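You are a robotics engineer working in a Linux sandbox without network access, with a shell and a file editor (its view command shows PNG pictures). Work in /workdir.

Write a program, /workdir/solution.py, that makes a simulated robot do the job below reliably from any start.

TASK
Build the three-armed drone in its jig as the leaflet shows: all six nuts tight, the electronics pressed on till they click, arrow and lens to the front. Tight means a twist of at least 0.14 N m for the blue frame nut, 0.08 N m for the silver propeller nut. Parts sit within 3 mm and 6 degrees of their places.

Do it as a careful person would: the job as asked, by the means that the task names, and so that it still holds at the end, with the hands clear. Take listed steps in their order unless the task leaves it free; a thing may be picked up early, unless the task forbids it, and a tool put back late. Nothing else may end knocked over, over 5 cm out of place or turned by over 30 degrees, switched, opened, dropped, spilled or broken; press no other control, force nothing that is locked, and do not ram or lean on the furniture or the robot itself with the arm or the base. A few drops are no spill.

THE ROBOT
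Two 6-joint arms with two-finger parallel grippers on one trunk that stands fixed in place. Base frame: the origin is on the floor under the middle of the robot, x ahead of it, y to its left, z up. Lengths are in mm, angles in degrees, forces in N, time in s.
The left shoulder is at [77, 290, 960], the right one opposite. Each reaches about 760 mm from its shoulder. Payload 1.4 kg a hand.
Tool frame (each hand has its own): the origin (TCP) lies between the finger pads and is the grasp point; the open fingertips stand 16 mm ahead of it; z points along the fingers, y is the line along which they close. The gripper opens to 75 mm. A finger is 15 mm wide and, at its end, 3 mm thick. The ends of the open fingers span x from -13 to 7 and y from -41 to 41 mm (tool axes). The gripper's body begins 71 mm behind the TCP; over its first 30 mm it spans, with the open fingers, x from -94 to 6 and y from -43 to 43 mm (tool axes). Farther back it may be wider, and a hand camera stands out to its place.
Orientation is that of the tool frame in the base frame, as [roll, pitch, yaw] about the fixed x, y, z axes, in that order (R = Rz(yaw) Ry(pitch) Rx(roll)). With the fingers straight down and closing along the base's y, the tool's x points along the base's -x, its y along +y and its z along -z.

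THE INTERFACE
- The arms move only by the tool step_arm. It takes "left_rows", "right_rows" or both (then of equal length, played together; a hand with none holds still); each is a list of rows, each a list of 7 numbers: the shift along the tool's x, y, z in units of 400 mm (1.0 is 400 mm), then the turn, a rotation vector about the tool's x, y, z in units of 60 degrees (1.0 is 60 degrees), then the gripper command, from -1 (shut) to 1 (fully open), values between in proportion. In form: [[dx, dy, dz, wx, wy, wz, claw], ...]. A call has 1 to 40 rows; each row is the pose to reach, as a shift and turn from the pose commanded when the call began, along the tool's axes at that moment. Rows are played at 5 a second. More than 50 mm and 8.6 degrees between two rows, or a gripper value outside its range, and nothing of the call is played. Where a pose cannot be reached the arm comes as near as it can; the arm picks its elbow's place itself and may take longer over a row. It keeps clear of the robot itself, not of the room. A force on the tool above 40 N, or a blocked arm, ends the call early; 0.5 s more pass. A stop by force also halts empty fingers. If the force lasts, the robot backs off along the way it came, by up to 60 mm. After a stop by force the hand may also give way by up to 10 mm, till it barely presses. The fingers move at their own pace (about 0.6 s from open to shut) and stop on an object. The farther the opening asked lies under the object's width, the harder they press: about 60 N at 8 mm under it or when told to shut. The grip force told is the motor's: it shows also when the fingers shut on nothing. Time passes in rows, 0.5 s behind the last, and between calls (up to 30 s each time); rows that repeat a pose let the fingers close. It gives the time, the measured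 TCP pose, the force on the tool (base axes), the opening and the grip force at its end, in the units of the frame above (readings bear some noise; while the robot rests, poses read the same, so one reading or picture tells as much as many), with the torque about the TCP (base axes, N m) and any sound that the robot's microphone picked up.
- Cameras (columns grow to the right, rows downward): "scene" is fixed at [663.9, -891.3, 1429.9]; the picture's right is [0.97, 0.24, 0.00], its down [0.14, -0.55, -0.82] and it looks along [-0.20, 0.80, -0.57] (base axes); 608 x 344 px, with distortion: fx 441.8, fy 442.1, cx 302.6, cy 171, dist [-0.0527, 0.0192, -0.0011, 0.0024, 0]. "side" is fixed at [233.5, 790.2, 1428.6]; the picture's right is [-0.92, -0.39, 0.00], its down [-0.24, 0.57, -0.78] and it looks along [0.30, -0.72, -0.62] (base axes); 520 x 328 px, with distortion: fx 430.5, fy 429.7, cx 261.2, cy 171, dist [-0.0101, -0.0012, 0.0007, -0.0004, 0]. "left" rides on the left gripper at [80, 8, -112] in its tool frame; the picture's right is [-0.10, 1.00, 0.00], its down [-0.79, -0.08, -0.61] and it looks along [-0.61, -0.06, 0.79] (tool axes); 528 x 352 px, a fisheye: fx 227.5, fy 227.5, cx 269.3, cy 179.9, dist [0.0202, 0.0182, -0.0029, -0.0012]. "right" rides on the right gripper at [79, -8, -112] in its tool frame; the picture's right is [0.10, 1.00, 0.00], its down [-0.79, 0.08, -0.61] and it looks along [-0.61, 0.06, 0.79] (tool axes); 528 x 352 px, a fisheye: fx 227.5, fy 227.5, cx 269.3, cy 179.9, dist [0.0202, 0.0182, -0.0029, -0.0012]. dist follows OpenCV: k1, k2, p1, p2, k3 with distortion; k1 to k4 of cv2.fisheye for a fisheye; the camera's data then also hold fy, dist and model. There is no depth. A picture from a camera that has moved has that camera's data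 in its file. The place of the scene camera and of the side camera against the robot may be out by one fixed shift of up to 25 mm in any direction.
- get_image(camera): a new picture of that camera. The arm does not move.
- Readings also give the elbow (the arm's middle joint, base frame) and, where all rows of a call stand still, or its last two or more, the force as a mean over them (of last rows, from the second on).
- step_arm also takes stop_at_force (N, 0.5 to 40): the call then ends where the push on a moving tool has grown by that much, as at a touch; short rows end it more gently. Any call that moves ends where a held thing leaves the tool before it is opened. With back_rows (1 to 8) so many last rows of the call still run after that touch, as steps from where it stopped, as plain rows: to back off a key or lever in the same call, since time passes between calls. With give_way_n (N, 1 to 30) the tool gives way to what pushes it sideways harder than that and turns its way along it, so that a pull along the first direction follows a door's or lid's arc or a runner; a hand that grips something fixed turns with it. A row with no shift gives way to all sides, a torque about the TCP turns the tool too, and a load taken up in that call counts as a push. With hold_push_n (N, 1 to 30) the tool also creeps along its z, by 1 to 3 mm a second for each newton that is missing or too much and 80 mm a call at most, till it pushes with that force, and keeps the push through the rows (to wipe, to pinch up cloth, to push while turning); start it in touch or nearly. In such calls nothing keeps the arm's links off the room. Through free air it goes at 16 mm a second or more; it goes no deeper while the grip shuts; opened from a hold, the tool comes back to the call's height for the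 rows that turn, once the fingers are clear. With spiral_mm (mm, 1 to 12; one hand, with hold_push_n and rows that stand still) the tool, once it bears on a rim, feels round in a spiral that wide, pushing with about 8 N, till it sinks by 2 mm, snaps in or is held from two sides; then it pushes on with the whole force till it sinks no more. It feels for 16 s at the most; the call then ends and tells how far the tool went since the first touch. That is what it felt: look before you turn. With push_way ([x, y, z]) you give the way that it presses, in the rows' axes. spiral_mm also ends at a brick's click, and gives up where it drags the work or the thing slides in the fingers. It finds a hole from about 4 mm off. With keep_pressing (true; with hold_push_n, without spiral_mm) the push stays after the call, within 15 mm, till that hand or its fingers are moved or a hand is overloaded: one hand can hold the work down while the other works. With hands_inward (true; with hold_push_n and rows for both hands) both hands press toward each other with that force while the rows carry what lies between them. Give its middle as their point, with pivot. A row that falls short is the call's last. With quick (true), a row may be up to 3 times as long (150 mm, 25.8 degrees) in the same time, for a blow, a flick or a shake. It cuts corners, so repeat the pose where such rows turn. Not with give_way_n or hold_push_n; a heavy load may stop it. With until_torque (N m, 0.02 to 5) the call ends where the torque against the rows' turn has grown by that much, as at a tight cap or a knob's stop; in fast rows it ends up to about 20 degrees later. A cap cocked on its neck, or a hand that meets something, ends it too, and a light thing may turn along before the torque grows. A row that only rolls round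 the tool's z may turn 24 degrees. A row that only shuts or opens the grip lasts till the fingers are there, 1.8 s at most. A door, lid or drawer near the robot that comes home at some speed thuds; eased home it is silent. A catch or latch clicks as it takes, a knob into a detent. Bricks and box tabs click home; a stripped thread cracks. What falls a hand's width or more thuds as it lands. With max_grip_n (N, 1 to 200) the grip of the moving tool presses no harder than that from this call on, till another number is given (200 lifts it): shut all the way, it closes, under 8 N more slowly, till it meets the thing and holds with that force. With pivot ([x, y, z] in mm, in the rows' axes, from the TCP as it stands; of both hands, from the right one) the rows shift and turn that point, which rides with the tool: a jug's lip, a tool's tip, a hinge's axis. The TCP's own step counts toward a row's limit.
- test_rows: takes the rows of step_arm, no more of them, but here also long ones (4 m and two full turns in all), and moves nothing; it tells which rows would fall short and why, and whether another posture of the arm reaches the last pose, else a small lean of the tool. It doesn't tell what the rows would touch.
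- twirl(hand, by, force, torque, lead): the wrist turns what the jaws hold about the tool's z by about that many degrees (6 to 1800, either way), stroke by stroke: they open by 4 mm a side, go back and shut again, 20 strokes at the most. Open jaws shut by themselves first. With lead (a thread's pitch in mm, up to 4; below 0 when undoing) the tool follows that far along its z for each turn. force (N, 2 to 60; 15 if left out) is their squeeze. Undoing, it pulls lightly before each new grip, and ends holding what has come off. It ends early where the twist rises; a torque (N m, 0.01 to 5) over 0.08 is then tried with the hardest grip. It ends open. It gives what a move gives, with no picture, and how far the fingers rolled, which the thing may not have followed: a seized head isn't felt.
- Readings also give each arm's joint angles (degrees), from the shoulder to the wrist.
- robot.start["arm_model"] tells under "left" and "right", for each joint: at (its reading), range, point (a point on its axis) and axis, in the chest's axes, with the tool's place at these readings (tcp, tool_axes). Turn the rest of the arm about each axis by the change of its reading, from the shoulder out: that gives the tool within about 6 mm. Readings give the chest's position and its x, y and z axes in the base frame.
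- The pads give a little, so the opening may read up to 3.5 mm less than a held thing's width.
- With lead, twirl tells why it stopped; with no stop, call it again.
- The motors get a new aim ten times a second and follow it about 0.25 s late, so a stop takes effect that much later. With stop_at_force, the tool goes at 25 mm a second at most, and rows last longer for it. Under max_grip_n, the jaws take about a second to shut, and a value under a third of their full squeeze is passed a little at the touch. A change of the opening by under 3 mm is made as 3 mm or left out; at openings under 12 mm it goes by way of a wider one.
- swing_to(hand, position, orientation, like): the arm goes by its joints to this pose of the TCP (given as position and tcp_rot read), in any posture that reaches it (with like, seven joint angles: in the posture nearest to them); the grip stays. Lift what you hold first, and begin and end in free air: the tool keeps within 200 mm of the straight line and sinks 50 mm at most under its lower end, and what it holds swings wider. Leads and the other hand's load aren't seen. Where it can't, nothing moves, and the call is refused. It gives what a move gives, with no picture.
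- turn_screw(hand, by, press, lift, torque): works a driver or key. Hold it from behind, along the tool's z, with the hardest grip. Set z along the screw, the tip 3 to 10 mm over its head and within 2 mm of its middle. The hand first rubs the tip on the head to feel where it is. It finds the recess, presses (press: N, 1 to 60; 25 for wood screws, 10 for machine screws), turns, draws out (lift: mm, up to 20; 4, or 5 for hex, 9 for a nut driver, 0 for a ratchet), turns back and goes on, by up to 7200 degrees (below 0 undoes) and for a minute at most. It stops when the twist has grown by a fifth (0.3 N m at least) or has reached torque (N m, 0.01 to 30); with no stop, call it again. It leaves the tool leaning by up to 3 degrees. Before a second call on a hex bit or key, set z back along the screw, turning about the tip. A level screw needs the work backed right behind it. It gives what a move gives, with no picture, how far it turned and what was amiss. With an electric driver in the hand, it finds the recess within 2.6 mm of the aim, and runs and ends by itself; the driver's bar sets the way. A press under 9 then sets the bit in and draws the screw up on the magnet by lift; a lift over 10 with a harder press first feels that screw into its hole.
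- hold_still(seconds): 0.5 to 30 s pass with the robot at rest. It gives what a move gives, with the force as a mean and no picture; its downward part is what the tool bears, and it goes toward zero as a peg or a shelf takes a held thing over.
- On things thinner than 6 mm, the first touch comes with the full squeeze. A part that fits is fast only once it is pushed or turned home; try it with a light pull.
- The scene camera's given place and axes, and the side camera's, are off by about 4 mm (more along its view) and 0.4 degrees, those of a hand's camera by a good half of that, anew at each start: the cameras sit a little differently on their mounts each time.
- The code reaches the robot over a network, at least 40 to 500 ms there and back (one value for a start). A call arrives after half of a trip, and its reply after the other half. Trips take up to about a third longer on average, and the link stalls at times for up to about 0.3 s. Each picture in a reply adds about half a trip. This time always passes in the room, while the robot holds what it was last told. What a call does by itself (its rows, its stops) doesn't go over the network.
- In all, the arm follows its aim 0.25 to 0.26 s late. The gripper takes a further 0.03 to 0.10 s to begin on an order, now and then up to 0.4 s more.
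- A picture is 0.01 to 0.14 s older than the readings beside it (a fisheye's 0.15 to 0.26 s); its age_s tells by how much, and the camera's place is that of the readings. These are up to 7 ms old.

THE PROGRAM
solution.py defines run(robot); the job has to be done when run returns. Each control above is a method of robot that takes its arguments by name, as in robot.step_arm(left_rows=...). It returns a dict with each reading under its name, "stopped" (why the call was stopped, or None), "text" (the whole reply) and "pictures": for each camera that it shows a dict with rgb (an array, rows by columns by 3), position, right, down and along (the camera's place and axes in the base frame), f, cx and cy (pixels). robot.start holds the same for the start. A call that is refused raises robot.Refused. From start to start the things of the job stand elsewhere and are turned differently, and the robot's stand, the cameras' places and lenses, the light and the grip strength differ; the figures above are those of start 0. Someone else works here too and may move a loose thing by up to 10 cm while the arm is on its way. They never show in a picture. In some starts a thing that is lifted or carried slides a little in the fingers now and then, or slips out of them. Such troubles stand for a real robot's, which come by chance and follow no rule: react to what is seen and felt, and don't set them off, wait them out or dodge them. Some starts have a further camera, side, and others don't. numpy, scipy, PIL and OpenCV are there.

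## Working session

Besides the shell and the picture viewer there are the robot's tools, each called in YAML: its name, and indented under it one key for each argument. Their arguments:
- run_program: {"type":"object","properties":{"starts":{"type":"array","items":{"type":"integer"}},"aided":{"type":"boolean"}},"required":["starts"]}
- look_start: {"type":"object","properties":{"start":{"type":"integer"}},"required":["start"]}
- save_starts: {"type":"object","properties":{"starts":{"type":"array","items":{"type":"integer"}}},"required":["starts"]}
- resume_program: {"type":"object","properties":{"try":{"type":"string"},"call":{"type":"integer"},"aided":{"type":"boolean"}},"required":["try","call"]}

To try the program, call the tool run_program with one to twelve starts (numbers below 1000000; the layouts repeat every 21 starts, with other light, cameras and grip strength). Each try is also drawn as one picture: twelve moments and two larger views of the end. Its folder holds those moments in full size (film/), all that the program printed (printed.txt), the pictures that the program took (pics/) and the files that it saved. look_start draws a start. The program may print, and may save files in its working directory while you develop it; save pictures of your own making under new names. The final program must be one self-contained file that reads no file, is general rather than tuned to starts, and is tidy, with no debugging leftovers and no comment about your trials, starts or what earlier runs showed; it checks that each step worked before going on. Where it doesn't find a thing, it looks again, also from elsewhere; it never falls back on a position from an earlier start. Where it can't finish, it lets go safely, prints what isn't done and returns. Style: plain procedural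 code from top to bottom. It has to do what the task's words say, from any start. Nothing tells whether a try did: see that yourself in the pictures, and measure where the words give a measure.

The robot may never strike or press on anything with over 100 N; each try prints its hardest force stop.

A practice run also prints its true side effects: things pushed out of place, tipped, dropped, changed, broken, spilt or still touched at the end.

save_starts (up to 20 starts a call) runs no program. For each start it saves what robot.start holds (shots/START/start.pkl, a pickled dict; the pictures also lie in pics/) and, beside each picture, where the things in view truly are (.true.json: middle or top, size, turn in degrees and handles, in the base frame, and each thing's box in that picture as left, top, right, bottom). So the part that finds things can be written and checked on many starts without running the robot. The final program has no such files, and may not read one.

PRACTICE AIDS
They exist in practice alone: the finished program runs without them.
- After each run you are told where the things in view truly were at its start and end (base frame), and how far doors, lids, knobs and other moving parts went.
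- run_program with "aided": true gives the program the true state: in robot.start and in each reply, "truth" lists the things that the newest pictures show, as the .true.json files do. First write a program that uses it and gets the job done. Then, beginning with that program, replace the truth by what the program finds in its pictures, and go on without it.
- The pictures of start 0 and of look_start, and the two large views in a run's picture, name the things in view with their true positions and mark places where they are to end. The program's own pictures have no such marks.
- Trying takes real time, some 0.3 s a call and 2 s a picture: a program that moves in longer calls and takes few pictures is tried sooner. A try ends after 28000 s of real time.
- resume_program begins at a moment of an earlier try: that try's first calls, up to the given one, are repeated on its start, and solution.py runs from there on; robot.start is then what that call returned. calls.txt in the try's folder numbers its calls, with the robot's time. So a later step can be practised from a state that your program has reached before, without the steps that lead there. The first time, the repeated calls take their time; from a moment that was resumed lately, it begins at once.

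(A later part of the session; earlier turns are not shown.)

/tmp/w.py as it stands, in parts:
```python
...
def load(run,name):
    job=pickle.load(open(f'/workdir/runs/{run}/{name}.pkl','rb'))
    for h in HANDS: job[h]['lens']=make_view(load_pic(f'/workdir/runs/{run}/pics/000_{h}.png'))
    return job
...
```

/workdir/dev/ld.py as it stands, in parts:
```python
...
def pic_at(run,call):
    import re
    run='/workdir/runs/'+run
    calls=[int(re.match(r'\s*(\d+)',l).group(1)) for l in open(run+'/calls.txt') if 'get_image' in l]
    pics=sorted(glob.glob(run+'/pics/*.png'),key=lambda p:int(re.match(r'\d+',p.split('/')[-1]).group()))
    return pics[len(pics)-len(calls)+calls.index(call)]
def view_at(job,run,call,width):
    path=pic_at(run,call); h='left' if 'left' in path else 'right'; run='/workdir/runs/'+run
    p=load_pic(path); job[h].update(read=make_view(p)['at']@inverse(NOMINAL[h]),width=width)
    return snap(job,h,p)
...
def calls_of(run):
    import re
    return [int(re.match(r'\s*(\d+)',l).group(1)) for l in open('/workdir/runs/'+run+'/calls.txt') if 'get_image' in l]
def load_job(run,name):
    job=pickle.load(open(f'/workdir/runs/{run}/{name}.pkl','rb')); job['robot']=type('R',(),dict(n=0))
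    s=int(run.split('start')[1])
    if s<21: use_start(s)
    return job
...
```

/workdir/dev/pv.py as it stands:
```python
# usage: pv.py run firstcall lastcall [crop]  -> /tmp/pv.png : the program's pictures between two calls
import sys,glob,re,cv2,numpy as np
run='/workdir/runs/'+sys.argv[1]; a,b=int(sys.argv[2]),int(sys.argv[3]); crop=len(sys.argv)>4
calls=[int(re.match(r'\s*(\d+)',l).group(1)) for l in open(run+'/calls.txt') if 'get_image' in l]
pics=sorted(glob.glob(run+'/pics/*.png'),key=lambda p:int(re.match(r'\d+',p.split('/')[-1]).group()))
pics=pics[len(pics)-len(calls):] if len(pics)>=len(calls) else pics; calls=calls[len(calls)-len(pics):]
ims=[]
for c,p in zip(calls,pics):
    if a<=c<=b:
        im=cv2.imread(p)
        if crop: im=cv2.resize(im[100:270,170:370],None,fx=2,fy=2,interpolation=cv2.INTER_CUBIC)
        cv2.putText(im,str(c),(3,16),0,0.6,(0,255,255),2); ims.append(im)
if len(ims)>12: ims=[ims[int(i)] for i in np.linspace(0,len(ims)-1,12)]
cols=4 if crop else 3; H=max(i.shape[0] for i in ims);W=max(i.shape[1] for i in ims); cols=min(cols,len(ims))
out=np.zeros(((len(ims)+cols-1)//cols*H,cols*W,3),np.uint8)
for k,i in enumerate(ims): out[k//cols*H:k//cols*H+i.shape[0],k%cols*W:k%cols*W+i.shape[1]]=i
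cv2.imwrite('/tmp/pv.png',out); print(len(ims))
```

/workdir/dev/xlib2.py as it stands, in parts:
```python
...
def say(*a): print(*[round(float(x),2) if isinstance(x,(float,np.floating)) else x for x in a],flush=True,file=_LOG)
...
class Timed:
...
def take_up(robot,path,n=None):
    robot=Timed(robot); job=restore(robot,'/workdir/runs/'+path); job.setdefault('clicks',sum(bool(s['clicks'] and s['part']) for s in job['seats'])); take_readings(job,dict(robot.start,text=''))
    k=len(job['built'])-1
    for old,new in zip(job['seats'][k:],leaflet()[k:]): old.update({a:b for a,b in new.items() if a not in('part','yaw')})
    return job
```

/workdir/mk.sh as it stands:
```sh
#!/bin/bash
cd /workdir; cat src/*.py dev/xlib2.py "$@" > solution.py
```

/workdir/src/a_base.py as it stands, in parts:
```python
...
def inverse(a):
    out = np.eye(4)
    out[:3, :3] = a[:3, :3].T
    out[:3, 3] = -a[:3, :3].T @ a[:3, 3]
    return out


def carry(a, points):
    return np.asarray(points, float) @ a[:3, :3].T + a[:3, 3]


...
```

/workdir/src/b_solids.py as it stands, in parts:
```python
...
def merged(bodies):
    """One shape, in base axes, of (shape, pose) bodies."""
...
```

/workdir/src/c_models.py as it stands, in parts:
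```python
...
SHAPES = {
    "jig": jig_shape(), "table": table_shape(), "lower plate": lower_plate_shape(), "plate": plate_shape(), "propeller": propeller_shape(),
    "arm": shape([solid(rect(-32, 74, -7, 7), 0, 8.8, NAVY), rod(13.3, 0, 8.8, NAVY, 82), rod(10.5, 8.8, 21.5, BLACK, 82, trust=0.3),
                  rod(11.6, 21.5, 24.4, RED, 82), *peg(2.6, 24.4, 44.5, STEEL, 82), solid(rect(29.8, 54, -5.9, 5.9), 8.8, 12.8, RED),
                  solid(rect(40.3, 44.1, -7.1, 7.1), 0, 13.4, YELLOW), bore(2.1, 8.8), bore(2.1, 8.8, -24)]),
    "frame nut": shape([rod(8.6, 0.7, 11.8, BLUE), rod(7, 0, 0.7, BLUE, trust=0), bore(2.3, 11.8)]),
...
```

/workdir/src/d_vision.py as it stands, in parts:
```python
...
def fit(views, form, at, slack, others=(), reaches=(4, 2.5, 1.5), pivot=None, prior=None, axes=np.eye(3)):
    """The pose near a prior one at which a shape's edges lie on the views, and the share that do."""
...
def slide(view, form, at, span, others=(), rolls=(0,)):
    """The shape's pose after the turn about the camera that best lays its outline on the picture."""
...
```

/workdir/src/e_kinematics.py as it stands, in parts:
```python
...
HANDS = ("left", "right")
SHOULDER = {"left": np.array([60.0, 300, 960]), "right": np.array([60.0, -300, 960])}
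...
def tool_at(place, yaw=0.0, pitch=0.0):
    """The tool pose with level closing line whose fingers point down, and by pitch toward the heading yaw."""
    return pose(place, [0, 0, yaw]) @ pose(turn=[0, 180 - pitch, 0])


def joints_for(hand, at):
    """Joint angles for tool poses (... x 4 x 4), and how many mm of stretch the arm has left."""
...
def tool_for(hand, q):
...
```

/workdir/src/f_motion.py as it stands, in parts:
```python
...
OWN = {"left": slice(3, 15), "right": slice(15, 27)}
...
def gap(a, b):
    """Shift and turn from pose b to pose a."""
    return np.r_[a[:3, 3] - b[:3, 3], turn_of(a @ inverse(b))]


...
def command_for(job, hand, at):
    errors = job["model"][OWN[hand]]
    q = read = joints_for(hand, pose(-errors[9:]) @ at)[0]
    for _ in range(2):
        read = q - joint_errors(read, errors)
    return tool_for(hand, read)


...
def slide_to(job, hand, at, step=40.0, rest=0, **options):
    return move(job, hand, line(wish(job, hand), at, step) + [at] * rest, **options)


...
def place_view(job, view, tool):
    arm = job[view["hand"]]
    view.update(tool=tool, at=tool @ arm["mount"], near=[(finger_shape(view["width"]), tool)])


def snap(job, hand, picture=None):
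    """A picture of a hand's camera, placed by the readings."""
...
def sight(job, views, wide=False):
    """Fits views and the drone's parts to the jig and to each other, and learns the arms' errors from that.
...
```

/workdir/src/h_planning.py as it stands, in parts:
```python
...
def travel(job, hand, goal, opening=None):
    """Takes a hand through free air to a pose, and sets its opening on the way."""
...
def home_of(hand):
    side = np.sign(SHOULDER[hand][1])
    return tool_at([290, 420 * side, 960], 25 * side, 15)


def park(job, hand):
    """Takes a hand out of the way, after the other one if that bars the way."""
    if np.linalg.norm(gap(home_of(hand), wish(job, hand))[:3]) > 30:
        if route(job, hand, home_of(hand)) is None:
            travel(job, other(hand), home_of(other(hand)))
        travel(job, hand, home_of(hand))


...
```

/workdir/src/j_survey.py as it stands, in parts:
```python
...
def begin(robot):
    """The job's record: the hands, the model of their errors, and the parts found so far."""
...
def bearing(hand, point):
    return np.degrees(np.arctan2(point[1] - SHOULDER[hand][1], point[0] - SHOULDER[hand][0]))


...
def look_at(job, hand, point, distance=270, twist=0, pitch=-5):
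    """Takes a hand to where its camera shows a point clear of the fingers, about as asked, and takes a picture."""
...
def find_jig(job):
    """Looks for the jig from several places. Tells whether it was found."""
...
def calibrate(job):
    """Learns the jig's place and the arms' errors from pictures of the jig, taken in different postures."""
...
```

View /tmp/pv.png

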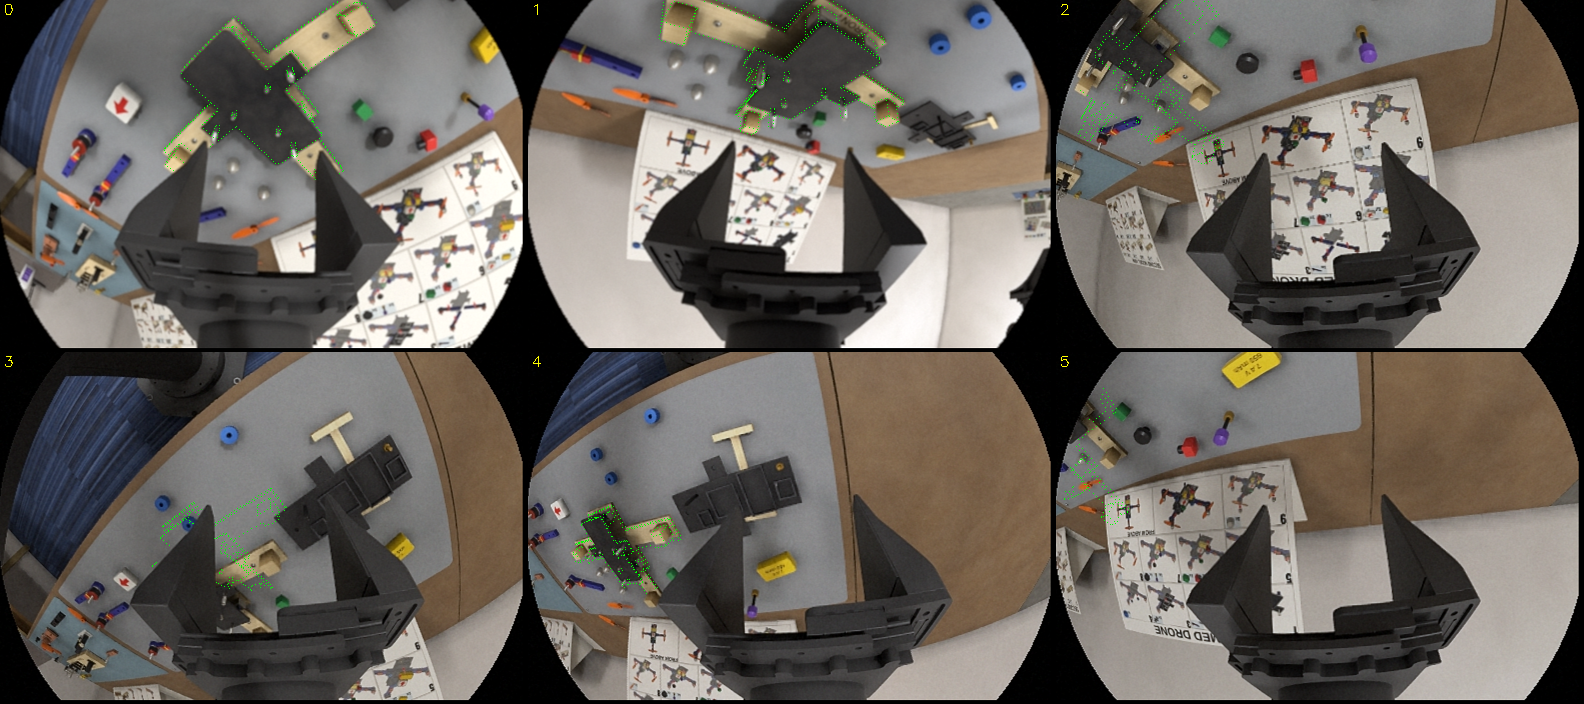

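```bash
cd /workdir; ls runs/034_start10/ runs/034_start10/pics | head -30; cat > /tmp/v.py <<'E'
exec(open('/workdir/dev/ld.py').read())
run='034_start10'
for c in calls_of(run):
    p=pic_at(run,c); j=json.load(open(p[:-4]+'.json')); print(c,p.split('/')[-1],j.get('age_s'),np.array(j['position']))
E
python /tmp/v.py; grep -c . runs/034_start10/calls.txt; for s in 17 18 3 11 13 5 6 7 12 14 15; do echo $s $(grep "sight" runs/034_start$s/log.txt | head -18 | awk '{gsub(/[][]/," "); if ($2<0.5 && $3>100) printf "%s/%s ", $2,$3}'); done
```

```text
runs/034_start10/:
calls.txt
film
film.png
log.txt
pics
printed.txt
seat0_46.pkl
solution.py

runs/034_start10/pics:
000_left.json
000_left.png
000_right.json
000_right.png
000_scene.json
000_scene.png
000_side.json
000_side.png
004_left.json
004_left.png
008_right.json
008_right.png
012_left.json
012_left.png
015_left.json
015_left.png
018_left.json
018_left.png
020_left.json
3 004_left.png 0.161 [ 346.9  132.6 1038.9]
6 008_right.png 0.159 [ 338.8 -139.4 1024.4]
9 012_left.png 0.167 [366.9  38.5 958.8]
11 015_left.png 0.152 [350.4 -51.5 932.8]
13 018_left.png 0.165 [477.1  81.7 928.9]
15 020_left.png 0.169 [369.9  54.  896.8]
18 024_right.png 0.176 [ 382.7 -143.3  983.1]
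20 027_right.png 0.172 [ 525.2 -169.8  960.9]
22 030_right.png 0.172 [425.7 -16.8 966.4]
24 032_right.png 0.172 [ 339.6 -171.6  894.3]
27 037_left.png 0.168 [480.3 158.1 938.4]
29 039_left.png 0.155 [ 346.8  144.8 1010. ]
31 042_left.png 0.155 [ 362.2  269.8 1012.8]
33 044_left.png 0.166 [484.8 271.4 946.9]
36 048_right.png 0.181 [ 343.4 -397.2 1007.6]
38 051_right.png 0.161 [ 478.8 -387.7  960. ]
40 053_right.png 0.178 [ 481.3 -268.9  952. ]
42 056_right.png 0.161 [ 386.4 -254.9 1009.5]
44 058_right.png 0.168 [ 343.  -131.6  999.1]
46 061_right.png 0.176 [ 477.5 -152.7  944.8]
49 065_right.png 0.18 [ 655.  -267.   864.9]
52 069_right.png 0.165 [ 565.9 -257.5  847.1]
56 074_right.png 0.167 [ 505.2 -344.2  935.1]
58 076_right.png 0.176 [ 556.5 -491.8  879.5]
60 079_right.png 0.165 [ 561.8 -195.   877.4]
63 082_right.png 0.16 [ 662.1 -266.9  853. ]
66 086_right.png 0.172 [ 573.6 -260.1  840. ]
70 091_right.png 0.164 [ 524.2 -346.3  914.3]
72 093_right.png 0.173 [ 528.3 -528.5  893.1]
74 096_right.png 0.164 [ 540.6 -155.1  895.6]
75
17
18
3 0.13/825. 0.15/791. 0.09/126.
11
13
5
6
7 0.09/400.
12
14
15
```

```bash
cd /workdir; cat > /tmp/v.py <<'E'
exec(open('/workdir/dev/ld.py').read())
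stand = merged([(SHAPES["jig"], np.eye(4)), (SHAPES["lower plate"], np.eye(4))])
def solve(run,name,calls):
    job=load_job(run,name)
    for c in calls:
        v=view_at(job,run,c,75); h=v['hand']; q0=joints_for(h,v['tool'])[0]; best=[]
        for j in (1,2,3):
            for d in range(-24,25,3):
                q=q0.copy(); q[j]+=d; w=dict(v); place_view(job,w,tool_for(h,q))
                try: at,share=fit([w],stand,slide(w,stand,job['jig'],12),[12,12,12,5,5,5],reaches=(8,6,4,3,2,1.5),pivot=w['tool'][:3,3],prior=job['jig'])
                except Exception: continue
                best.append((share,job['jig']@inverse(at)@w['tool']))
        s,t=max(best,key=lambda e:e[0]); print(run,c,round(s,2),'gap',gap(t,v['tool']),'dq',joints_for(h,t)[0]-q0,'q',q0)
solve('034_start10','seat0_46',[27,29,31,33])
E
python /tmp/v.py; grep -n "HEARD" runs/034_start3/log.txt | cut -c1-330; grep -n "HEARD" runs/034_start10/log.txt | cut -c1-330|head -5; grep "sight" runs/034_start3/log.txt | head -18; cat runs/034_start3/calls.txt | sed -n 20,45p
```

```text
034_start10 27 0.86 gap [ 26.31 -12.25  47.94  -2.55  -6.51  -0.33] dq [ -0.19   6.07 -21.09   8.03  -0.2    0.05] q [-19.95  61.32  39.61  56.15  89.75  -0.2 ]
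034_start10 29 0.9 gap [-29.77  21.37 -21.08   3.82   7.82   0.44] dq [ 0.74  1.08  4.94  2.66 -0.65  0.33] q [-30.8   40.43  69.43  68.43  89.87  -0.02]
034_start10 31 0.86 gap [3.62 0.04 3.72 0.15 0.04 0.17] dq [ 0.03  0.77 -2.12  1.41  0.14 -0.15] q [-7.22 37.92 76.55 70.43 90.12 -0.17]
034_start10 33 1.0 gap [ 67.86  -3.54 113.5    1.82 -22.75   0.26] dq [-0.96 -5.04 -9.95 -7.54  4.    0.74] q [-4.79 60.55 41.24 61.7  90.01  0.04]
10:HEARD 10 25.5 ['stops so far: 1', 'stopped in row 16 (left hand): the arm was blocked; the commanded pose is now the measured one']
11:HEARD 11 26.3 ['stops so far: 1']
13:HEARD 13 30.4 ['stops so far: 1']
14:HEARD 14 34.8 ['stops so far: 1']
16:HEARD 16 37.7 ['stops so far: 1']
18:HEARD 18 41.9 ['stops so far: 1']
20:HEARD 20 45.1 ['stops so far: 1']
22:HEARD 22 49.6 ['stops so far: 1']
23:HEARD 23 53.8 ['stops so far: 1']
25:HEARD 25 56.3 ['stops so far: 1']
27:HEARD 27 58.9 ['stops so far: 1']
29:HEARD 29 61.5 ['stops so far: 1']
31:HEARD 31 64.2 ['stops so far: 1']
33:HEARD 33 66.9 ['stops so far: 1']
35:HEARD 35 70.6 ['stops so far: 1']
36:HEARD 36 73.4 ['stops so far: 1']
38:HEARD 38 75.9 ['stops so far: 1']
40:HEARD 40 78.4 ['stops so far: 1']
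42:HEARD 42 81.1 ['stops so far: 1']
78:HEARD 44 94.6 ['stops so far: 1']
79:HEARD 45 96.8 ['stops so far: 1']
81:HEARD 47 99.9 ['stops so far: 1']
84:HEARD 48 105.0 ['stops so far: 1']
86:HEARD 50 106.5 ['stops so far: 1']
87:HEARD 51 108.8 ['stops so far: 1']
88:HEARD 52 113.9 ['stops so far: 1']
93:HEARD 54 119.2 ['stops so far: 1']
94:HEARD 55 121.5 ['stops so far: 1']
96:HEARD 57 124.6 ['stops so far: 1']
99:HEARD 58 129.4 ['stops so far: 1']
101:HEARD 60 131.0 ['stops so far: 1']
102:HEARD 61 133.2 ['stops so far: 1']
103:HEARD 62 138.3 ['stops so far: 1']
107:HEARD 64 143.2 ['stops so far: 1']
    sight [0.9] [826.] [-11.73   9.74   2.5   -3.41  -3.15   1.19]
    sight [0.84] [676.] [ 19.55 -13.28  39.37  -5.37  -6.97   0.24]
    sight [0.8] [784.] [-14.96   8.94  -6.36   0.1    0.09   0.07]
    sight [0.13] [825.] [-1.44 -0.95 -0.24  0.29  0.21 -0.55]
    sight [0.8] [838.] [ 4.78 -3.7  -0.27 -2.11  0.04 -1.18]
    sight [0.79] [775.] [ 0.23  0.59 -1.29 -0.75  0.22 -0.1 ]
    sight [0.79] [772.] [-1.27 -0.49 -1.07 -0.04 -0.04  0.19]
    sight [0.69] [853.] [ 0.82  1.52  0.07  0.12 -0.32 -0.13]
    sight [0.15] [791.] [ 0.11 -4.03  0.45 -2.25 -0.14 -0.43]
    sight [0.84] [490.] [-2.05  0.16 -1.02  0.3   0.3  -0.26]
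    sight [0.8] [382.] [ 2.23 -0.14  0.57 -0.38 -0.6   0.42]
    sight [0.87] [537.] [ 2.53  0.57  0.06  0.52 -0.85  0.65]
    sight [0.79] [693.] [ 2.36  0.72  1.08 -0.13 -0.72  0.36]
    sight [0.09] [126.] [ 0.09 -0.23  0.4  -0.57 -0.07  0.09]
    sight [0.83] [663.] [ 0.   -0.13  0.51  0.35 -0.13 -0.29]
    sight [0.77] [121.] [ 0.03 -0.18  0.    0.04  0.01 -0.04]
    sight [0.78] [533.] [ 0.03 -0.54  0.2   0.01 -0.03 -0.16]
    sight [0.79] [477.] [ 0.19  0.94 -0.4   0.27 -0.16 -0.27]
20 45.1 s step_arm
21 45.2 s get_image
22 49.6 s step_arm
23 53.8 s step_arm
24 53.9 s get_image
25 56.3 s step_arm
26 56.4 s get_image
27 58.9 s step_arm
28 59.0 s get_image
29 61.5 s step_arm
30 61.6 s get_image
31 64.2 s step_arm
32 64.3 s get_image
33 66.9 s step_arm
34 67.0 s get_image
35 70.6 s step_arm
36 73.4 s step_arm
37 73.5 s get_image
38 75.9 s step_arm
39 76.0 s get_image
40 78.4 s step_arm
41 78.5 s get_image
42 81.1 s step_arm
43 81.2 s get_image
44 94.6 s step_arm
45 96.8 s step_arm
```

```bash
cd /workdir; cat > dev/x24.py <<'E'
def run(robot):
    job = take_up(robot,'034_start10/seat0_46.pkl'); robot=job['robot']; job['parts']=job['parts'][:1]
    for h in HANDS: job[h].update(aim=job[h]['read'])
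    for h in HANDS:
        r=robot.swing_to(hand=h, position=job[h]['read'][:3,3].tolist(), like=list(robot.start[h+'_joint angles']), orientation=list(robot.start[h+'_tcp_rot']))
    for x,y in ((170,165),(-70,165),(-70,330),(170,330),(-70,165)):
        v=look_at(job,'left',carry(job['jig'],[x,y,0])); 
        for k in range(4):
            if k: v=snap(job,'left')
            say('pic',k,robot.last['t'],robot.last.get('left_joint angles'),gap(job['left']['read'],job['left']['aim'])); sight(dict(job,model=job['model'].copy(),doubt=job['doubt'].copy()),[v])
E
./mk.sh dev/x24.py
```

```text
(no output)
```

resume_program:
  try: "034_start10"
  call: 24
  aided: true

```text
start 10: the program ran to its end; ended at 98 s after 29 calls; force stops 0; side effects: none; picture: runs/035_start10/film.png
truly, at the start (base frame, mm): motor arm middle [356.0, -328.0, 764.0], turned 84.0 degrees; orange propeller middle [730.0, -347.0, 744.0], turned -129.0 degrees; motor arm middle [422.0, -325.0, 764.0], turned -92.0 degrees; orange propeller middle [394.0, -471.0, 745.0], turned -177.0 degrees; motor arm middle [568.0, -294.0, 764.0], turned -107.0 degrees; orange propeller middle [651.0, -230.0, 746.0], turned 86.0 degrees; upper frame plate middle [452.0, 164.0, 765.0], turned -175.0 degrees; blue frame nut middle [323.0, 99.0, 748.0], turned -74.0 degrees; blue frame nut middle [334.0, -17.0, 748.0], turned 67.0 degrees; blue frame nut middle [375.0, -9.0, 748.0], turned 109.0 degrees; silver propeller nut middle [530.0, -156.0, 751.0], turned -98.0 degrees; silver propeller nut middle [539.0, -192.0, 751.0], turned -58.0 degrees; silver propeller nut middle [592.0, -159.0, 751.0], turned -110.0 degrees; flight controller middle [383.0, -186.0, 749.0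], turned 1.0 degrees; flight battery middle [574.0, 192.0, 751.0], turned -73.0 degrees; nose camera middle [655.0, 60.0, 752.0], turned -13.0 degrees
truly, at the end (base frame, mm): motor arm middle [356.0, -328.0, 764.0], turned 84.0 degrees; orange propeller middle [730.0, -347.0, 744.0], turned -129.0 degrees; motor arm middle [422.0, -325.0, 764.0], turned -92.0 degrees; orange propeller middle [394.0, -471.0, 745.0], turned -177.0 degrees; motor arm middle [568.0, -294.0, 764.0], turned -107.0 degrees; orange propeller middle [651.0, -230.0, 746.0], turned 86.0 degrees; upper frame plate middle [452.0, 164.0, 765.0], turned -175.0 degrees; blue frame nut middle [323.0, 99.0, 748.0], turned -74.0 degrees; blue frame nut middle [334.0, -17.0, 748.0], turned 67.0 degrees; blue frame nut middle [375.0, -9.0, 748.0], turned 109.0 degrees; silver propeller nut middle [530.0, -156.0, 751.0], turned -98.0 degrees; silver propeller nut middle [539.0, -192.0, 751.0], turned -58.0 degrees; silver propeller nut middle [592.0, -159.0, 751.0], turned -110.0 degrees; flight controller middle [383.0, -186.0, 749.0], turned 1.0 degrees; flight battery middle [574.0, 192.0, 751.0], turned -73.0 degrees; nose camera middle [655.0, 60.0, 752.0], turned -13.0 degrees
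```

```bash
cd /workdir; cut -c1-200 runs/035_start10/log.txt
```

```text
pic 0 75.3 [19.6, 72.9, 0.0, 16.2, 71.6, 89.2, 0.2] [ -7.32   0.32 -10.35   0.66   2.11  -0.26]
    sight [0.09] [668.] [-1.62 -0.24 -0.28  0.05  0.61 -0.98]
pic 1 75.3 [19.6, 72.9, 0.0, 16.2, 71.6, 89.2, 0.2] [ -7.32   0.32 -10.35   0.66   2.11  -0.26]
    sight [0.08] [639.] [-0.   -0.69  1.19 -1.09  0.34  0.16]
pic 2 75.3 [19.6, 72.9, 0.0, 16.2, 71.6, 89.2, 0.2] [ -7.32   0.32 -10.35   0.66   2.11  -0.26]
    sight [0.1] [661.] [-0.99 -0.51  0.29 -0.25  0.45 -0.68]
pic 3 75.3 [19.6, 72.9, 0.0, 16.2, 71.6, 89.2, 0.2] [ -7.32   0.32 -10.35   0.66   2.11  -0.26]
    sight [0.06] [640.] [-0.16 -0.64  1.03 -0.96  0.33 -0.17]
HEARD 55 80.4 ['stops so far: 1', 'stopped in row 9 (left hand): the arm was blocked; the commanded pose is now the measured one']
HEARD 56 81.4 ['stops so far: 1']
pic 0 81.4 [29.8, 42.8, 0.0, 67.4, 72.5, 89.4, -0.4] [ -8.7    4.7  -10.3    1.41   2.42  -0.  ]
    sight [0.03] [478.] [-0.04 -0.05 -0.01 -0.01  0.04 -0.02]
pic 1 81.4 [29.8, 42.8, 0.0, 67.4, 72.5, 89.4, -0.4] [ -8.7    4.7  -10.3    1.41   2.42  -0.  ]
    sight [0.09] [459.] [-0.61  0.31 -0.68  0.47  0.56 -0.19]
pic 2 81.4 [29.8, 42.8, 0.0, 67.4, 72.5, 89.4, -0.4] [ -8.7    4.7  -10.3    1.41   2.42  -0.  ]
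    sight [0.88] [448.] [-0.97  1.76 -1.04  0.94  0.51  0.45]
pic 3 81.4 [29.8, 42.8, 0.0, 67.4, 72.5, 89.4, -0.4] [ -8.7    4.7  -10.3    1.41   2.42  -0.  ]
    sight [0.88] [531.] [ 3.31 -0.96  1.92 -0.1  -1.24  0.46]
HEARD 61 85.9 ['stops so far: 1']
pic 0 85.9 [7.0, 41.8, 0.0, 70.2, 76.9, 89.9, 0.5] [ 2.77  0.27 -1.44  0.13 -0.2   0.16]
    sight [0.86] [637.] [ 2.74  0.18  1.3   0.01 -0.6   0.29]
pic 1 85.9 [7.0, 41.8, 0.0, 70.2, 76.9, 89.9, 0.5] [ 2.77  0.27 -1.44  0.13 -0.2   0.16]
    sight [0.86] [639.] [ 2.69  0.06  1.32  0.04 -0.61  0.3 ]
pic 2 85.9 [7.0, 41.8, 0.0, 70.2, 76.9, 89.9, 0.5] [ 2.77  0.27 -1.44  0.13 -0.2   0.16]
    sight [0.86] [638.] [ 2.72  0.14  1.29  0.02 -0.59  0.3 ]
pic 3 85.9 [7.0, 41.8, 0.0, 70.2, 76.9, 89.9, 0.5] [ 2.77  0.27 -1.44  0.13 -0.2   0.16]
    sight [0.86] [639.] [ 2.7   0.11  1.37  0.04 -0.58  0.29]
HEARD 66 90.6 ['stops so far: 1']
pic 0 90.6 [4.8, 71.8, 0.0, 16.6, 77.5, 89.6, 0.7] [-7.42 -0.58 -9.59  0.25  2.3  -0.08]
    sight [0.11] [291.] [-0.5  -0.14 -0.04  0.08  0.24 -0.55]
pic 1 90.6 [4.8, 71.8, 0.0, 16.6, 77.5, 89.6, 0.7] [-7.42 -0.58 -9.59  0.25  2.3  -0.08]
    sight [0.09] [272.] [ 0.22  0.07 -0.02  0.04 -0.12  0.22]
pic 2 90.6 [4.8, 71.8, 0.0, 16.6, 77.5, 89.6, 0.7] [-7.42 -0.58 -9.59  0.25  2.3  -0.08]
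    sight [0.11] [285.] [-0.08 -0.3   0.52 -0.74  0.02 -0.1 ]
pic 3 90.6 [4.8, 71.8, 0.0, 16.6, 77.5, 89.6, 0.7] [-7.42 -0.58 -9.59  0.25  2.3  -0.08]
    sight [0.06] [285.] [ 0.04 -0.19  0.35 -0.5  -0.05  0.03]
HEARD 71 95.6 ['stops so far: 1']
pic 0 95.6 [29.9, 43.6, 0.0, 64.2, 74.1, 89.3, -0.3] [ 2.18 -1.17  4.43 -1.4  -1.8   0.19]
    sight [0.03] [558.] [ 0.02 -0.14  0.11 -0.14 -0.01 -0.01]
pic 1 95.6 [29.9, 43.6, 0.0, 64.2, 74.1, 89.3, -0.3] [ 2.18 -1.17  4.43 -1.4  -1.8   0.19]
    sight [0.03] [556.] [-0.16 -0.32  0.18 -0.3   0.01 -0.28]
pic 2 95.6 [29.9, 43.6, 0.0, 64.2, 74.1, 89.3, -0.3] [ 2.18 -1.17  4.43 -1.4  -1.8   0.19]
    sight [0.03] [550.] [ 0.04  0.19 -0.12  0.18  0.07  0.15]
pic 3 95.6 [29.9, 43.6, 0.0, 64.2, 74.1, 89.3, -0.3] [ 2.18 -1.17  4.43 -1.4  -1.8   0.19]
    sight [0.03] [553.] [-0.04 -0.1   0.05 -0.06  0.02  0.01]
```

```bash
cd /workdir; cat > /tmp/v.py <<'E'
exec(open('/workdir/dev/ld.py').read())
run='035_start10'
for c in calls_of(run):
  if c>24:
    p=pic_at(run,c); j=json.load(open(p[:-4]+'.json')); print(c,p.split('/')[-1],j.get('age_s'),np.array(j['position']),np.array(j['along']))
E
python /tmp/v.py; sed -n 25,60p runs/035_start10/calls.txt | tr '\n' ';'; python dev/pv.py 035_start10 25 40
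```

```text
29 040_left.png 0.181 [477.4 158.3 927.9] [ 0.74 -0.34 -0.57]
30 041_left.png 0.169 [480.  157.5 936.2] [ 0.76 -0.35 -0.55]
31 043_left.png 0.158 [480.9 157.3 935.1] [ 0.77 -0.35 -0.54]
32 044_left.png 0.169 [480.9 157.3 935.1] [ 0.77 -0.35 -0.54]
35 048_left.png 0.172 [ 345.1  147.  1005.3] [ 0.47 -0.35 -0.81]
36 049_left.png 0.183 [ 344.4  147.2 1004. ] [ 0.47 -0.35 -0.81]
37 050_left.png 0.165 [ 344.5  147.  1003.9] [ 0.47 -0.35 -0.81]
38 051_left.png 0.164 [ 345.4  146.5 1004.8] [ 0.47 -0.36 -0.81]
40 053_left.png 0.17 [ 362.8  269.6 1013.4] [ 0.47 -0.12 -0.88]
41 054_left.png 0.169 [ 362.8  269.6 1013.4] [ 0.47 -0.12 -0.88]
42 056_left.png 0.157 [ 362.8  269.6 1013.4] [ 0.47 -0.12 -0.88]
43 057_left.png 0.169 [ 362.8  269.6 1013.4] [ 0.47 -0.12 -0.88]
45 059_left.png 0.17 [484.5 270.7 943.8] [ 0.76 -0.12 -0.64]
46 060_left.png 0.161 [485.  270.6 950. ] [ 0.77 -0.12 -0.63]
47 061_left.png 0.173 [487.  270.2 950.1] [ 0.78 -0.12 -0.61]
48 063_left.png 0.175 [487.  270.2 950.2] [ 0.78 -0.12 -0.61]
50 065_left.png 0.183 [ 347.1  143.8 1008.7] [ 0.46 -0.35 -0.82]
51 066_left.png 0.175 [ 346.5  144.7 1004.6] [ 0.43 -0.33 -0.84]
52 067_left.png 0.153 [ 346.7  144.4 1004.8] [ 0.44 -0.34 -0.83]
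53 069_left.png 0.178 [ 346.7  144.5 1004.6] [ 0.44 -0.34 -0.84]
25 65.9 s swing_to;26 66.9 s swing_to;27 70.8 s step_arm;28 75.3 s step_arm;29 75.5 s get_image;30 76.1 s get_image;31 76.6 s get_image;32 77.1 s get_image;33 80.4 s step_arm;34 81.4 s swing_to;35 81.7 s get_image;36 82.2 s get_image;37 82.7 s get_image;38 83.2 s get_image;39 85.9 s step_arm;40 86.2 s get_image;41 86.7 s get_image;42 87.2 s get_image;43 87.7 s get_image;44 90.6 s step_arm;45 90.9 s get_image;46 91.4 s get_image;47 91.9 s get_image;48 92.4 s get_image;49 95.6 s step_arm;50 96.0 s get_image;51 96.4 s get_image;52 97.0 s get_image;53 97.4 s get_image;9
```

View /tmp/pv.png

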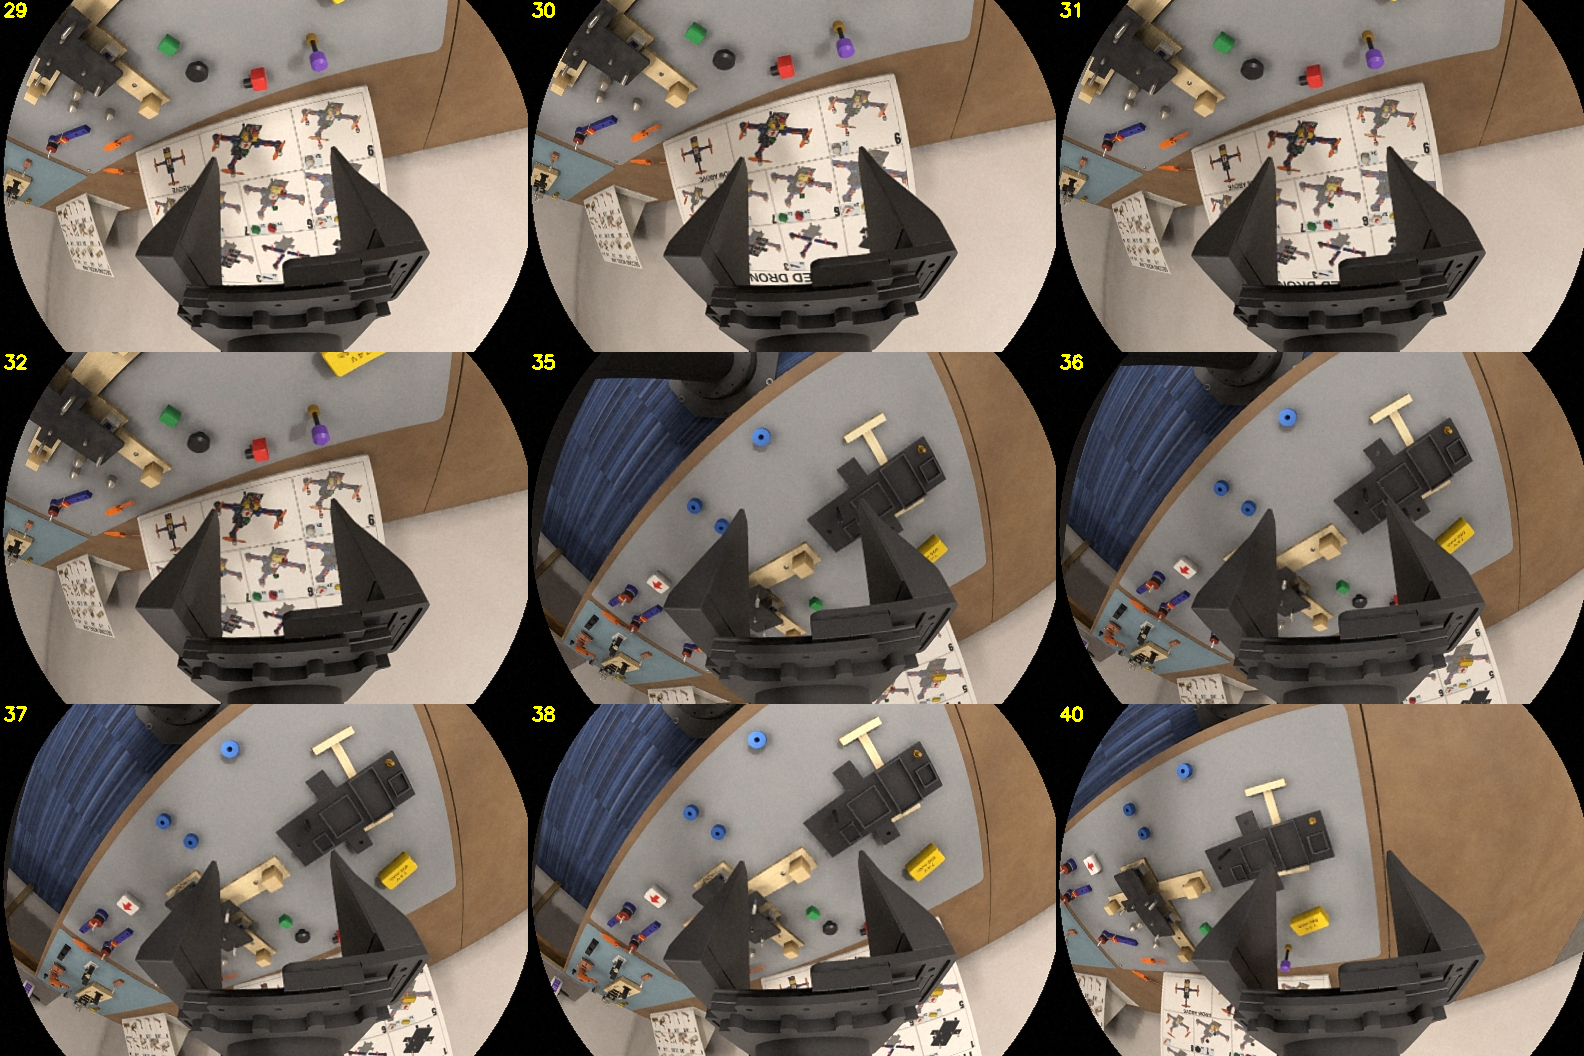

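```bash
cd /workdir; cat > /tmp/v.py <<'E'
exec(open('/workdir/dev/ld.py').read())
for f in sorted(glob.glob('/workdir/runs/034_start*/seat0*.pkl')):
    job=pickle.load(open(f,'rb')); print(f.split('/')[3],job['jig'][:2,3])
    for h in HANDS:
        t=tool_at(SHOULDER[h]+[670*0.9,-670*0.436*np.sign(SHOULDER[h][1]),-205],-25.8*np.sign(SHOULDER[h][1]),50)
        print('   ',h,job['model'][OWN[h]],'ease true %.1f cmd %.1f'%(joints_for(h,t)[1],joints_for(h,command_for(job,h,t))[1]))
E
python /tmp/v.py
```

```text
034_start10 [477.34 -76.4 ]
    left [  0.32  -0.53   0.06  -4.05   0.37   0.99   0.69  -0.36   0.92 -15.79  -2.76   2.02] ease true 22.0 cmd 9.1
    right [-0.12 -0.48  0.4  -1.52 -1.75  0.37  0.44 -0.43  0.92 -5.5   4.41  2.54] ease true 22.0 cmd 18.8
034_start11 [474.13 -25.59]
    left [ 0.02 -0.51  0.25 -2.22  0.43  1.81  0.49 -0.42  0.9  -9.42 -2.13  1.3 ] ease true 22.0 cmd 14.5
    right [ 0.04 -0.49  0.34 -0.29 -0.36  4.2   0.47 -0.43  0.82 -0.37 -2.96  0.14] ease true 22.0 cmd 20.4
034_start12 [475.64  24.73]
    left [ 0.01 -0.35  0.39  3.97 -1.2   1.36  0.47 -0.44  0.83 18.36  2.54 -1.73] ease true 22.0 cmd 37.4
    right [ -0.3   -0.61   0.26  -2.5    0.73  -0.16   0.47  -0.42   0.89 -10.09  -1.03   1.05] ease true 22.0 cmd 12.5
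034_start13 [476.36 -75.6 ]
    left [ 0.33 -0.46  0.52 -0.23  0.2  -1.    0.52 -0.37  0.91  1.84 -1.01  1.18] ease true 22.0 cmd 23.8
    right [ 0.27 -0.54  0.39 -0.45 -2.95  0.75  0.46 -0.4   0.86 -0.46  5.77 -0.07] ease true 22.0 cmd 24.0
034_start14 [477.41  24.02]
    left [-0.23 -0.32  0.38  3.41  0.55 -0.21  0.5  -0.43  0.86 17.76  0.31 -1.46] ease true 22.0 cmd 37.8
    right [ 0.43 -0.51  0.47  1.48 -3.41 -2.18  0.43 -0.4   0.94  8.05  7.44  0.21] ease true 22.0 cmd 32.3
034_start15 [475.61 -25.34]
    left [ 0.02 -0.61  0.41 -2.31  0.89 -0.03  0.47 -0.4   0.91 -7.47 -1.58  1.83] ease true 22.0 cmd 15.8
    right [-0.91 -0.51  0.6  -0.89  2.4   0.33  0.5  -0.37  0.9  -1.18 -2.13  2.15] ease true 22.0 cmd 19.6
034_start17 [525.26  75.5 ]
    left [-0.18 -0.43  0.41 -0.18  0.87 -2.02  0.46 -0.42  0.85  0.46  0.71  1.62] ease true 22.0 cmd 22.0
    right [-0.62 -0.26  0.48  0.96  0.57  2.84  0.54 -0.4   0.81  5.89  0.06  1.1 ] ease true 22.0 cmd 27.1
034_start18 [424.38 319.33]
    left [ 0.65 -0.45  0.48 -0.41 -1.36  0.32  0.47 -0.41  0.85 -0.57  0.47  1.54] ease true 22.0 cmd 21.1
    right [ 0.1  -0.12  0.51  1.23 -1.22 -0.02  0.62 -0.37  0.89  7.29  2.58  2.41] ease true 22.0 cmd 29.3
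034_start3 [477.28  25.86]
    left [ -0.16  -0.59   0.15  -4.25  -0.98  -1.1    0.53  -0.37   1.06 -16.     5.91   2.71] ease true 22.0 cmd 5.0
    right [-0.12 -0.38  0.31  1.44 -1.77  0.34  0.5  -0.4   0.91  6.67  5.68 -0.04] ease true 22.0 cmd 30.6
034_start5 [475.86  24.51]
    left [ 0.2  -0.56  0.35  0.11 -1.46 -0.68  0.47 -0.41  0.86  2.65  3.86 -0.03] ease true 22.0 cmd 22.7
    right [-0.09 -0.44  0.27 -0.95 -1.07 -0.97  0.55 -0.39  0.89 -3.77  3.31  0.57] ease true 22.0 cmd 20.1
034_start6 [475.35  24.01]
    left [-0.22 -0.49  0.25 -2.14  1.22  4.6   0.49 -0.44  0.87 -8.3  -4.91  1.1 ] ease true 22.0 cmd 16.7
    right [ 0.08 -0.73  0.51 -2.24 -1.3   0.45  0.4  -0.4   0.89 -8.17  1.71  1.18] ease true 22.0 cmd 15.2
034_start7 [475.13  76.08]
    left [ -0.23  -0.43   0.04  -2.73   0.68   2.32   0.53  -0.44   0.92 -12.21  -1.     1.18] ease true 22.0 cmd 11.7
    right [-0.08 -0.38  0.53 -0.71 -0.65 -2.01  0.55 -0.36  0.87 -1.03  3.78  1.8 ] ease true 22.0 cmd 22.4
```

```bash
cd /workdir
cat > dev/x25.py <<'E'
def run(robot):
    robot = Timed(robot); job = begin(robot)
    assert find_jig(job); calibrate(job)
    stand = merged([(SHAPES["jig"], np.eye(4)), (SHAPES["lower plate"], np.eye(4))])
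    h='left'; park(job,'right'); say(job['model'][OWN[h]])
    def at_margin(m,pitch):
        b=bearing(h,job['jig'][:3,3]); best=None
        for r in np.arange(380,760,0.25):
            t=tool_at(SHOULDER[h]+[r*np.cos(np.radians(b)),r*np.sin(np.radians(b)),-95],b,pitch)
            if min(joints_for(h,t)[1],joints_for(h,command_for(job,h,t))[1])<m: return t
    def look(tag):
        for k in range(2):
            v=snap(job,h)
            at,share=fit([v],stand,slide(v,stand,job['jig'],36),[12,12,12,5,5,5],reaches=(8,6,4,3,2,1.5),pivot=v['tool'][:3,3],prior=job['jig'])
            t=job['jig']@inverse(at)@v['tool']
            say(tag,k,'share',share,'gap',gap(t,v['tool']),'margins true %.1f read %.1f aim %.1f'%tuple(joints_for(h,x)[1] for x in (t,job[h]['read'],job[h]['aim'])),'lag',gap(job[h]['read'],job[h]['aim'])[:3])
    travel(job,h,at_margin(30,0),75); look('start')
    for m in (20,14,10,7,5,3,2,1,0.3):
        slide_to(job,h,at_margin(m,0),3,1); look('m%.1f'%m)
    slide_to(job,h,at_margin(30,0),3,1); look('back')
    for m in (12,8,5,3):
        travel(job,h,at_margin(150,0) if 0 else home_of(h)); travel(job,h,at_margin(m,0)); look('fast%d'%m)
E
./mk.sh dev/x25.py
```

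```text
(no output)
```

run_program:
  starts: [10,12]
  aided: true

```text
start 10: the program ran to its end; ended at 142 s after 75 calls; force stops 0; side effects: none; picture: runs/036_start10/film.png
truly, at the start (base frame, mm): motor arm middle [356.0, -328.0, 764.0], turned 84.0 degrees; orange propeller middle [730.0, -347.0, 744.0], turned -129.0 degrees; motor arm middle [422.0, -325.0, 764.0], turned -92.0 degrees; orange propeller middle [394.0, -471.0, 745.0], turned -177.0 degrees; motor arm middle [568.0, -294.0, 764.0], turned -107.0 degrees; orange propeller middle [651.0, -230.0, 746.0], turned 86.0 degrees; upper frame plate middle [452.0, 164.0, 765.0], turned -175.0 degrees; blue frame nut middle [323.0, 99.0, 748.0], turned -74.0 degrees; blue frame nut middle [334.0, -17.0, 748.0], turned 67.0 degrees; blue frame nut middle [375.0, -9.0, 748.0], turned 109.0 degrees; silver propeller nut middle [530.0, -156.0, 751.0], turned -98.0 degrees; silver propeller nut middle [539.0, -192.0, 751.0], turned -58.0 degrees; silver propeller nut middle [592.0, -159.0, 751.0], turned -110.0 degrees; flight controller middle [383.0, -186.0, 749.0], turned 1.0 degrees; flight battery middle [574.0, 192.0, 751.0], turned -73.0 degrees; nose camera middle [655.0, 60.0, 752.0], turned -13.0 degrees
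truly, at the end (base frame, mm): motor arm middle [356.0, -328.0, 764.0], turned 84.0 degrees; orange propeller middle [730.0, -347.0, 744.0], turned -129.0 degrees; motor arm middle [422.0, -325.0, 764.0], turned -92.0 degrees; orange propeller middle [394.0, -471.0, 745.0], turned -177.0 degrees; motor arm middle [568.0, -294.0, 764.0], turned -107.0 degrees; orange propeller middle [651.0, -230.0, 746.0], turned 86.0 degrees; upper frame plate middle [452.0, 164.0, 765.0], turned -175.0 degrees; blue frame nut middle [323.0, 99.0, 748.0], turned -74.0 degrees; blue frame nut middle [334.0, -17.0, 748.0], turned 67.0 degrees; blue frame nut middle [375.0, -9.0, 748.0], turned 109.0 degrees; silver propeller nut middle [530.0, -156.0, 751.0], turned -98.0 degrees; silver propeller nut middle [539.0, -192.0, 751.0], turned -58.0 degrees; silver propeller nut middle [592.0, -159.0, 751.0], turned -110.0 degrees; flight controller middle [383.0, -186.0, 749.0], turned 1.0 degrees; flight battery middle [574.0, 192.0, 751.0], turned -73.0 degrees; nose camera middle [655.0, 60.0, 752.0], turned -13.0 degrees

start 12: the program ran to its end; ended at 109 s after 70 calls; force stops 0; side effects: none; picture: runs/036_start12/film.png
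truly, at the start (base frame, mm): motor arm middle [348.0, -227.0, 764.0], turned -104.0 degrees; orange propeller middle [339.0, -93.0, 746.0], turned 3.0 degrees; motor arm middle [412.0, -218.0, 764.0], turned -88.0 degrees; orange propeller middle [639.0, -129.0, 746.0], turned 87.0 degrees; motor arm middle [555.0, -246.0, 764.0], turned -72.0 degrees; orange propeller middle [529.0, -364.0, 744.0], turned 169.0 degrees; upper frame plate middle [427.0, 290.0, 768.0], turned -7.0 degrees; blue frame nut middle [362.0, 173.0, 748.0], turned 130.0 degrees; blue frame nut middle [414.0, 130.0, 748.0], turned -65.0 degrees; blue frame nut middle [378.0, 49.0, 748.0], turned -64.0 degrees; silver propeller nut middle [548.0, -86.0, 751.0], turned -52.0 degrees; silver propeller nut middle [613.0, -39.0, 751.0], turned -145.0 degrees; silver propeller nut middle [668.0, 52.0, 751.0], turned 150.0 degrees; flight controller middle [603.0, 193.0, 749.0], turned -69.0 degrees; flight battery middle [360.0, -28.0, 751.0], turned -20.0 degrees; nose camera middle [324.0, 248.0, 752.0], turned -51.0 degrees
truly, at the end (base frame, mm): motor arm middle [348.0, -227.0, 764.0], turned -104.0 degrees; orange propeller middle [339.0, -93.0, 746.0], turned 3.0 degrees; motor arm middle [412.0, -218.0, 764.0], turned -88.0 degrees; orange propeller middle [639.0, -129.0, 746.0], turned 87.0 degrees; motor arm middle [555.0, -246.0, 764.0], turned -72.0 degrees; orange propeller middle [529.0, -364.0, 744.0], turned 169.0 degrees; upper frame plate middle [427.0, 290.0, 768.0], turned -7.0 degrees; blue frame nut middle [362.0, 173.0, 748.0], turned 130.0 degrees; blue frame nut middle [414.0, 130.0, 748.0], turned -65.0 degrees; blue frame nut middle [378.0, 49.0, 748.0],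 turned -64.0 degrees; silver propeller nut middle [548.0, -86.0, 751.0], turned -52.0 degrees; silver propeller nut middle [613.0, -39.0, 751.0], turned -145.0 degrees; silver propeller nut middle [668.0, 52.0, 751.0], turned 150.0 degrees; flight controller middle [603.0, 193.0, 749.0], turned -69.0 degrees; flight battery middle [360.0, -28.0, 751.0], turned -20.0 degrees; radio receiver middle [420.0, -89.0, 749.0], turned 57.0 degrees
```

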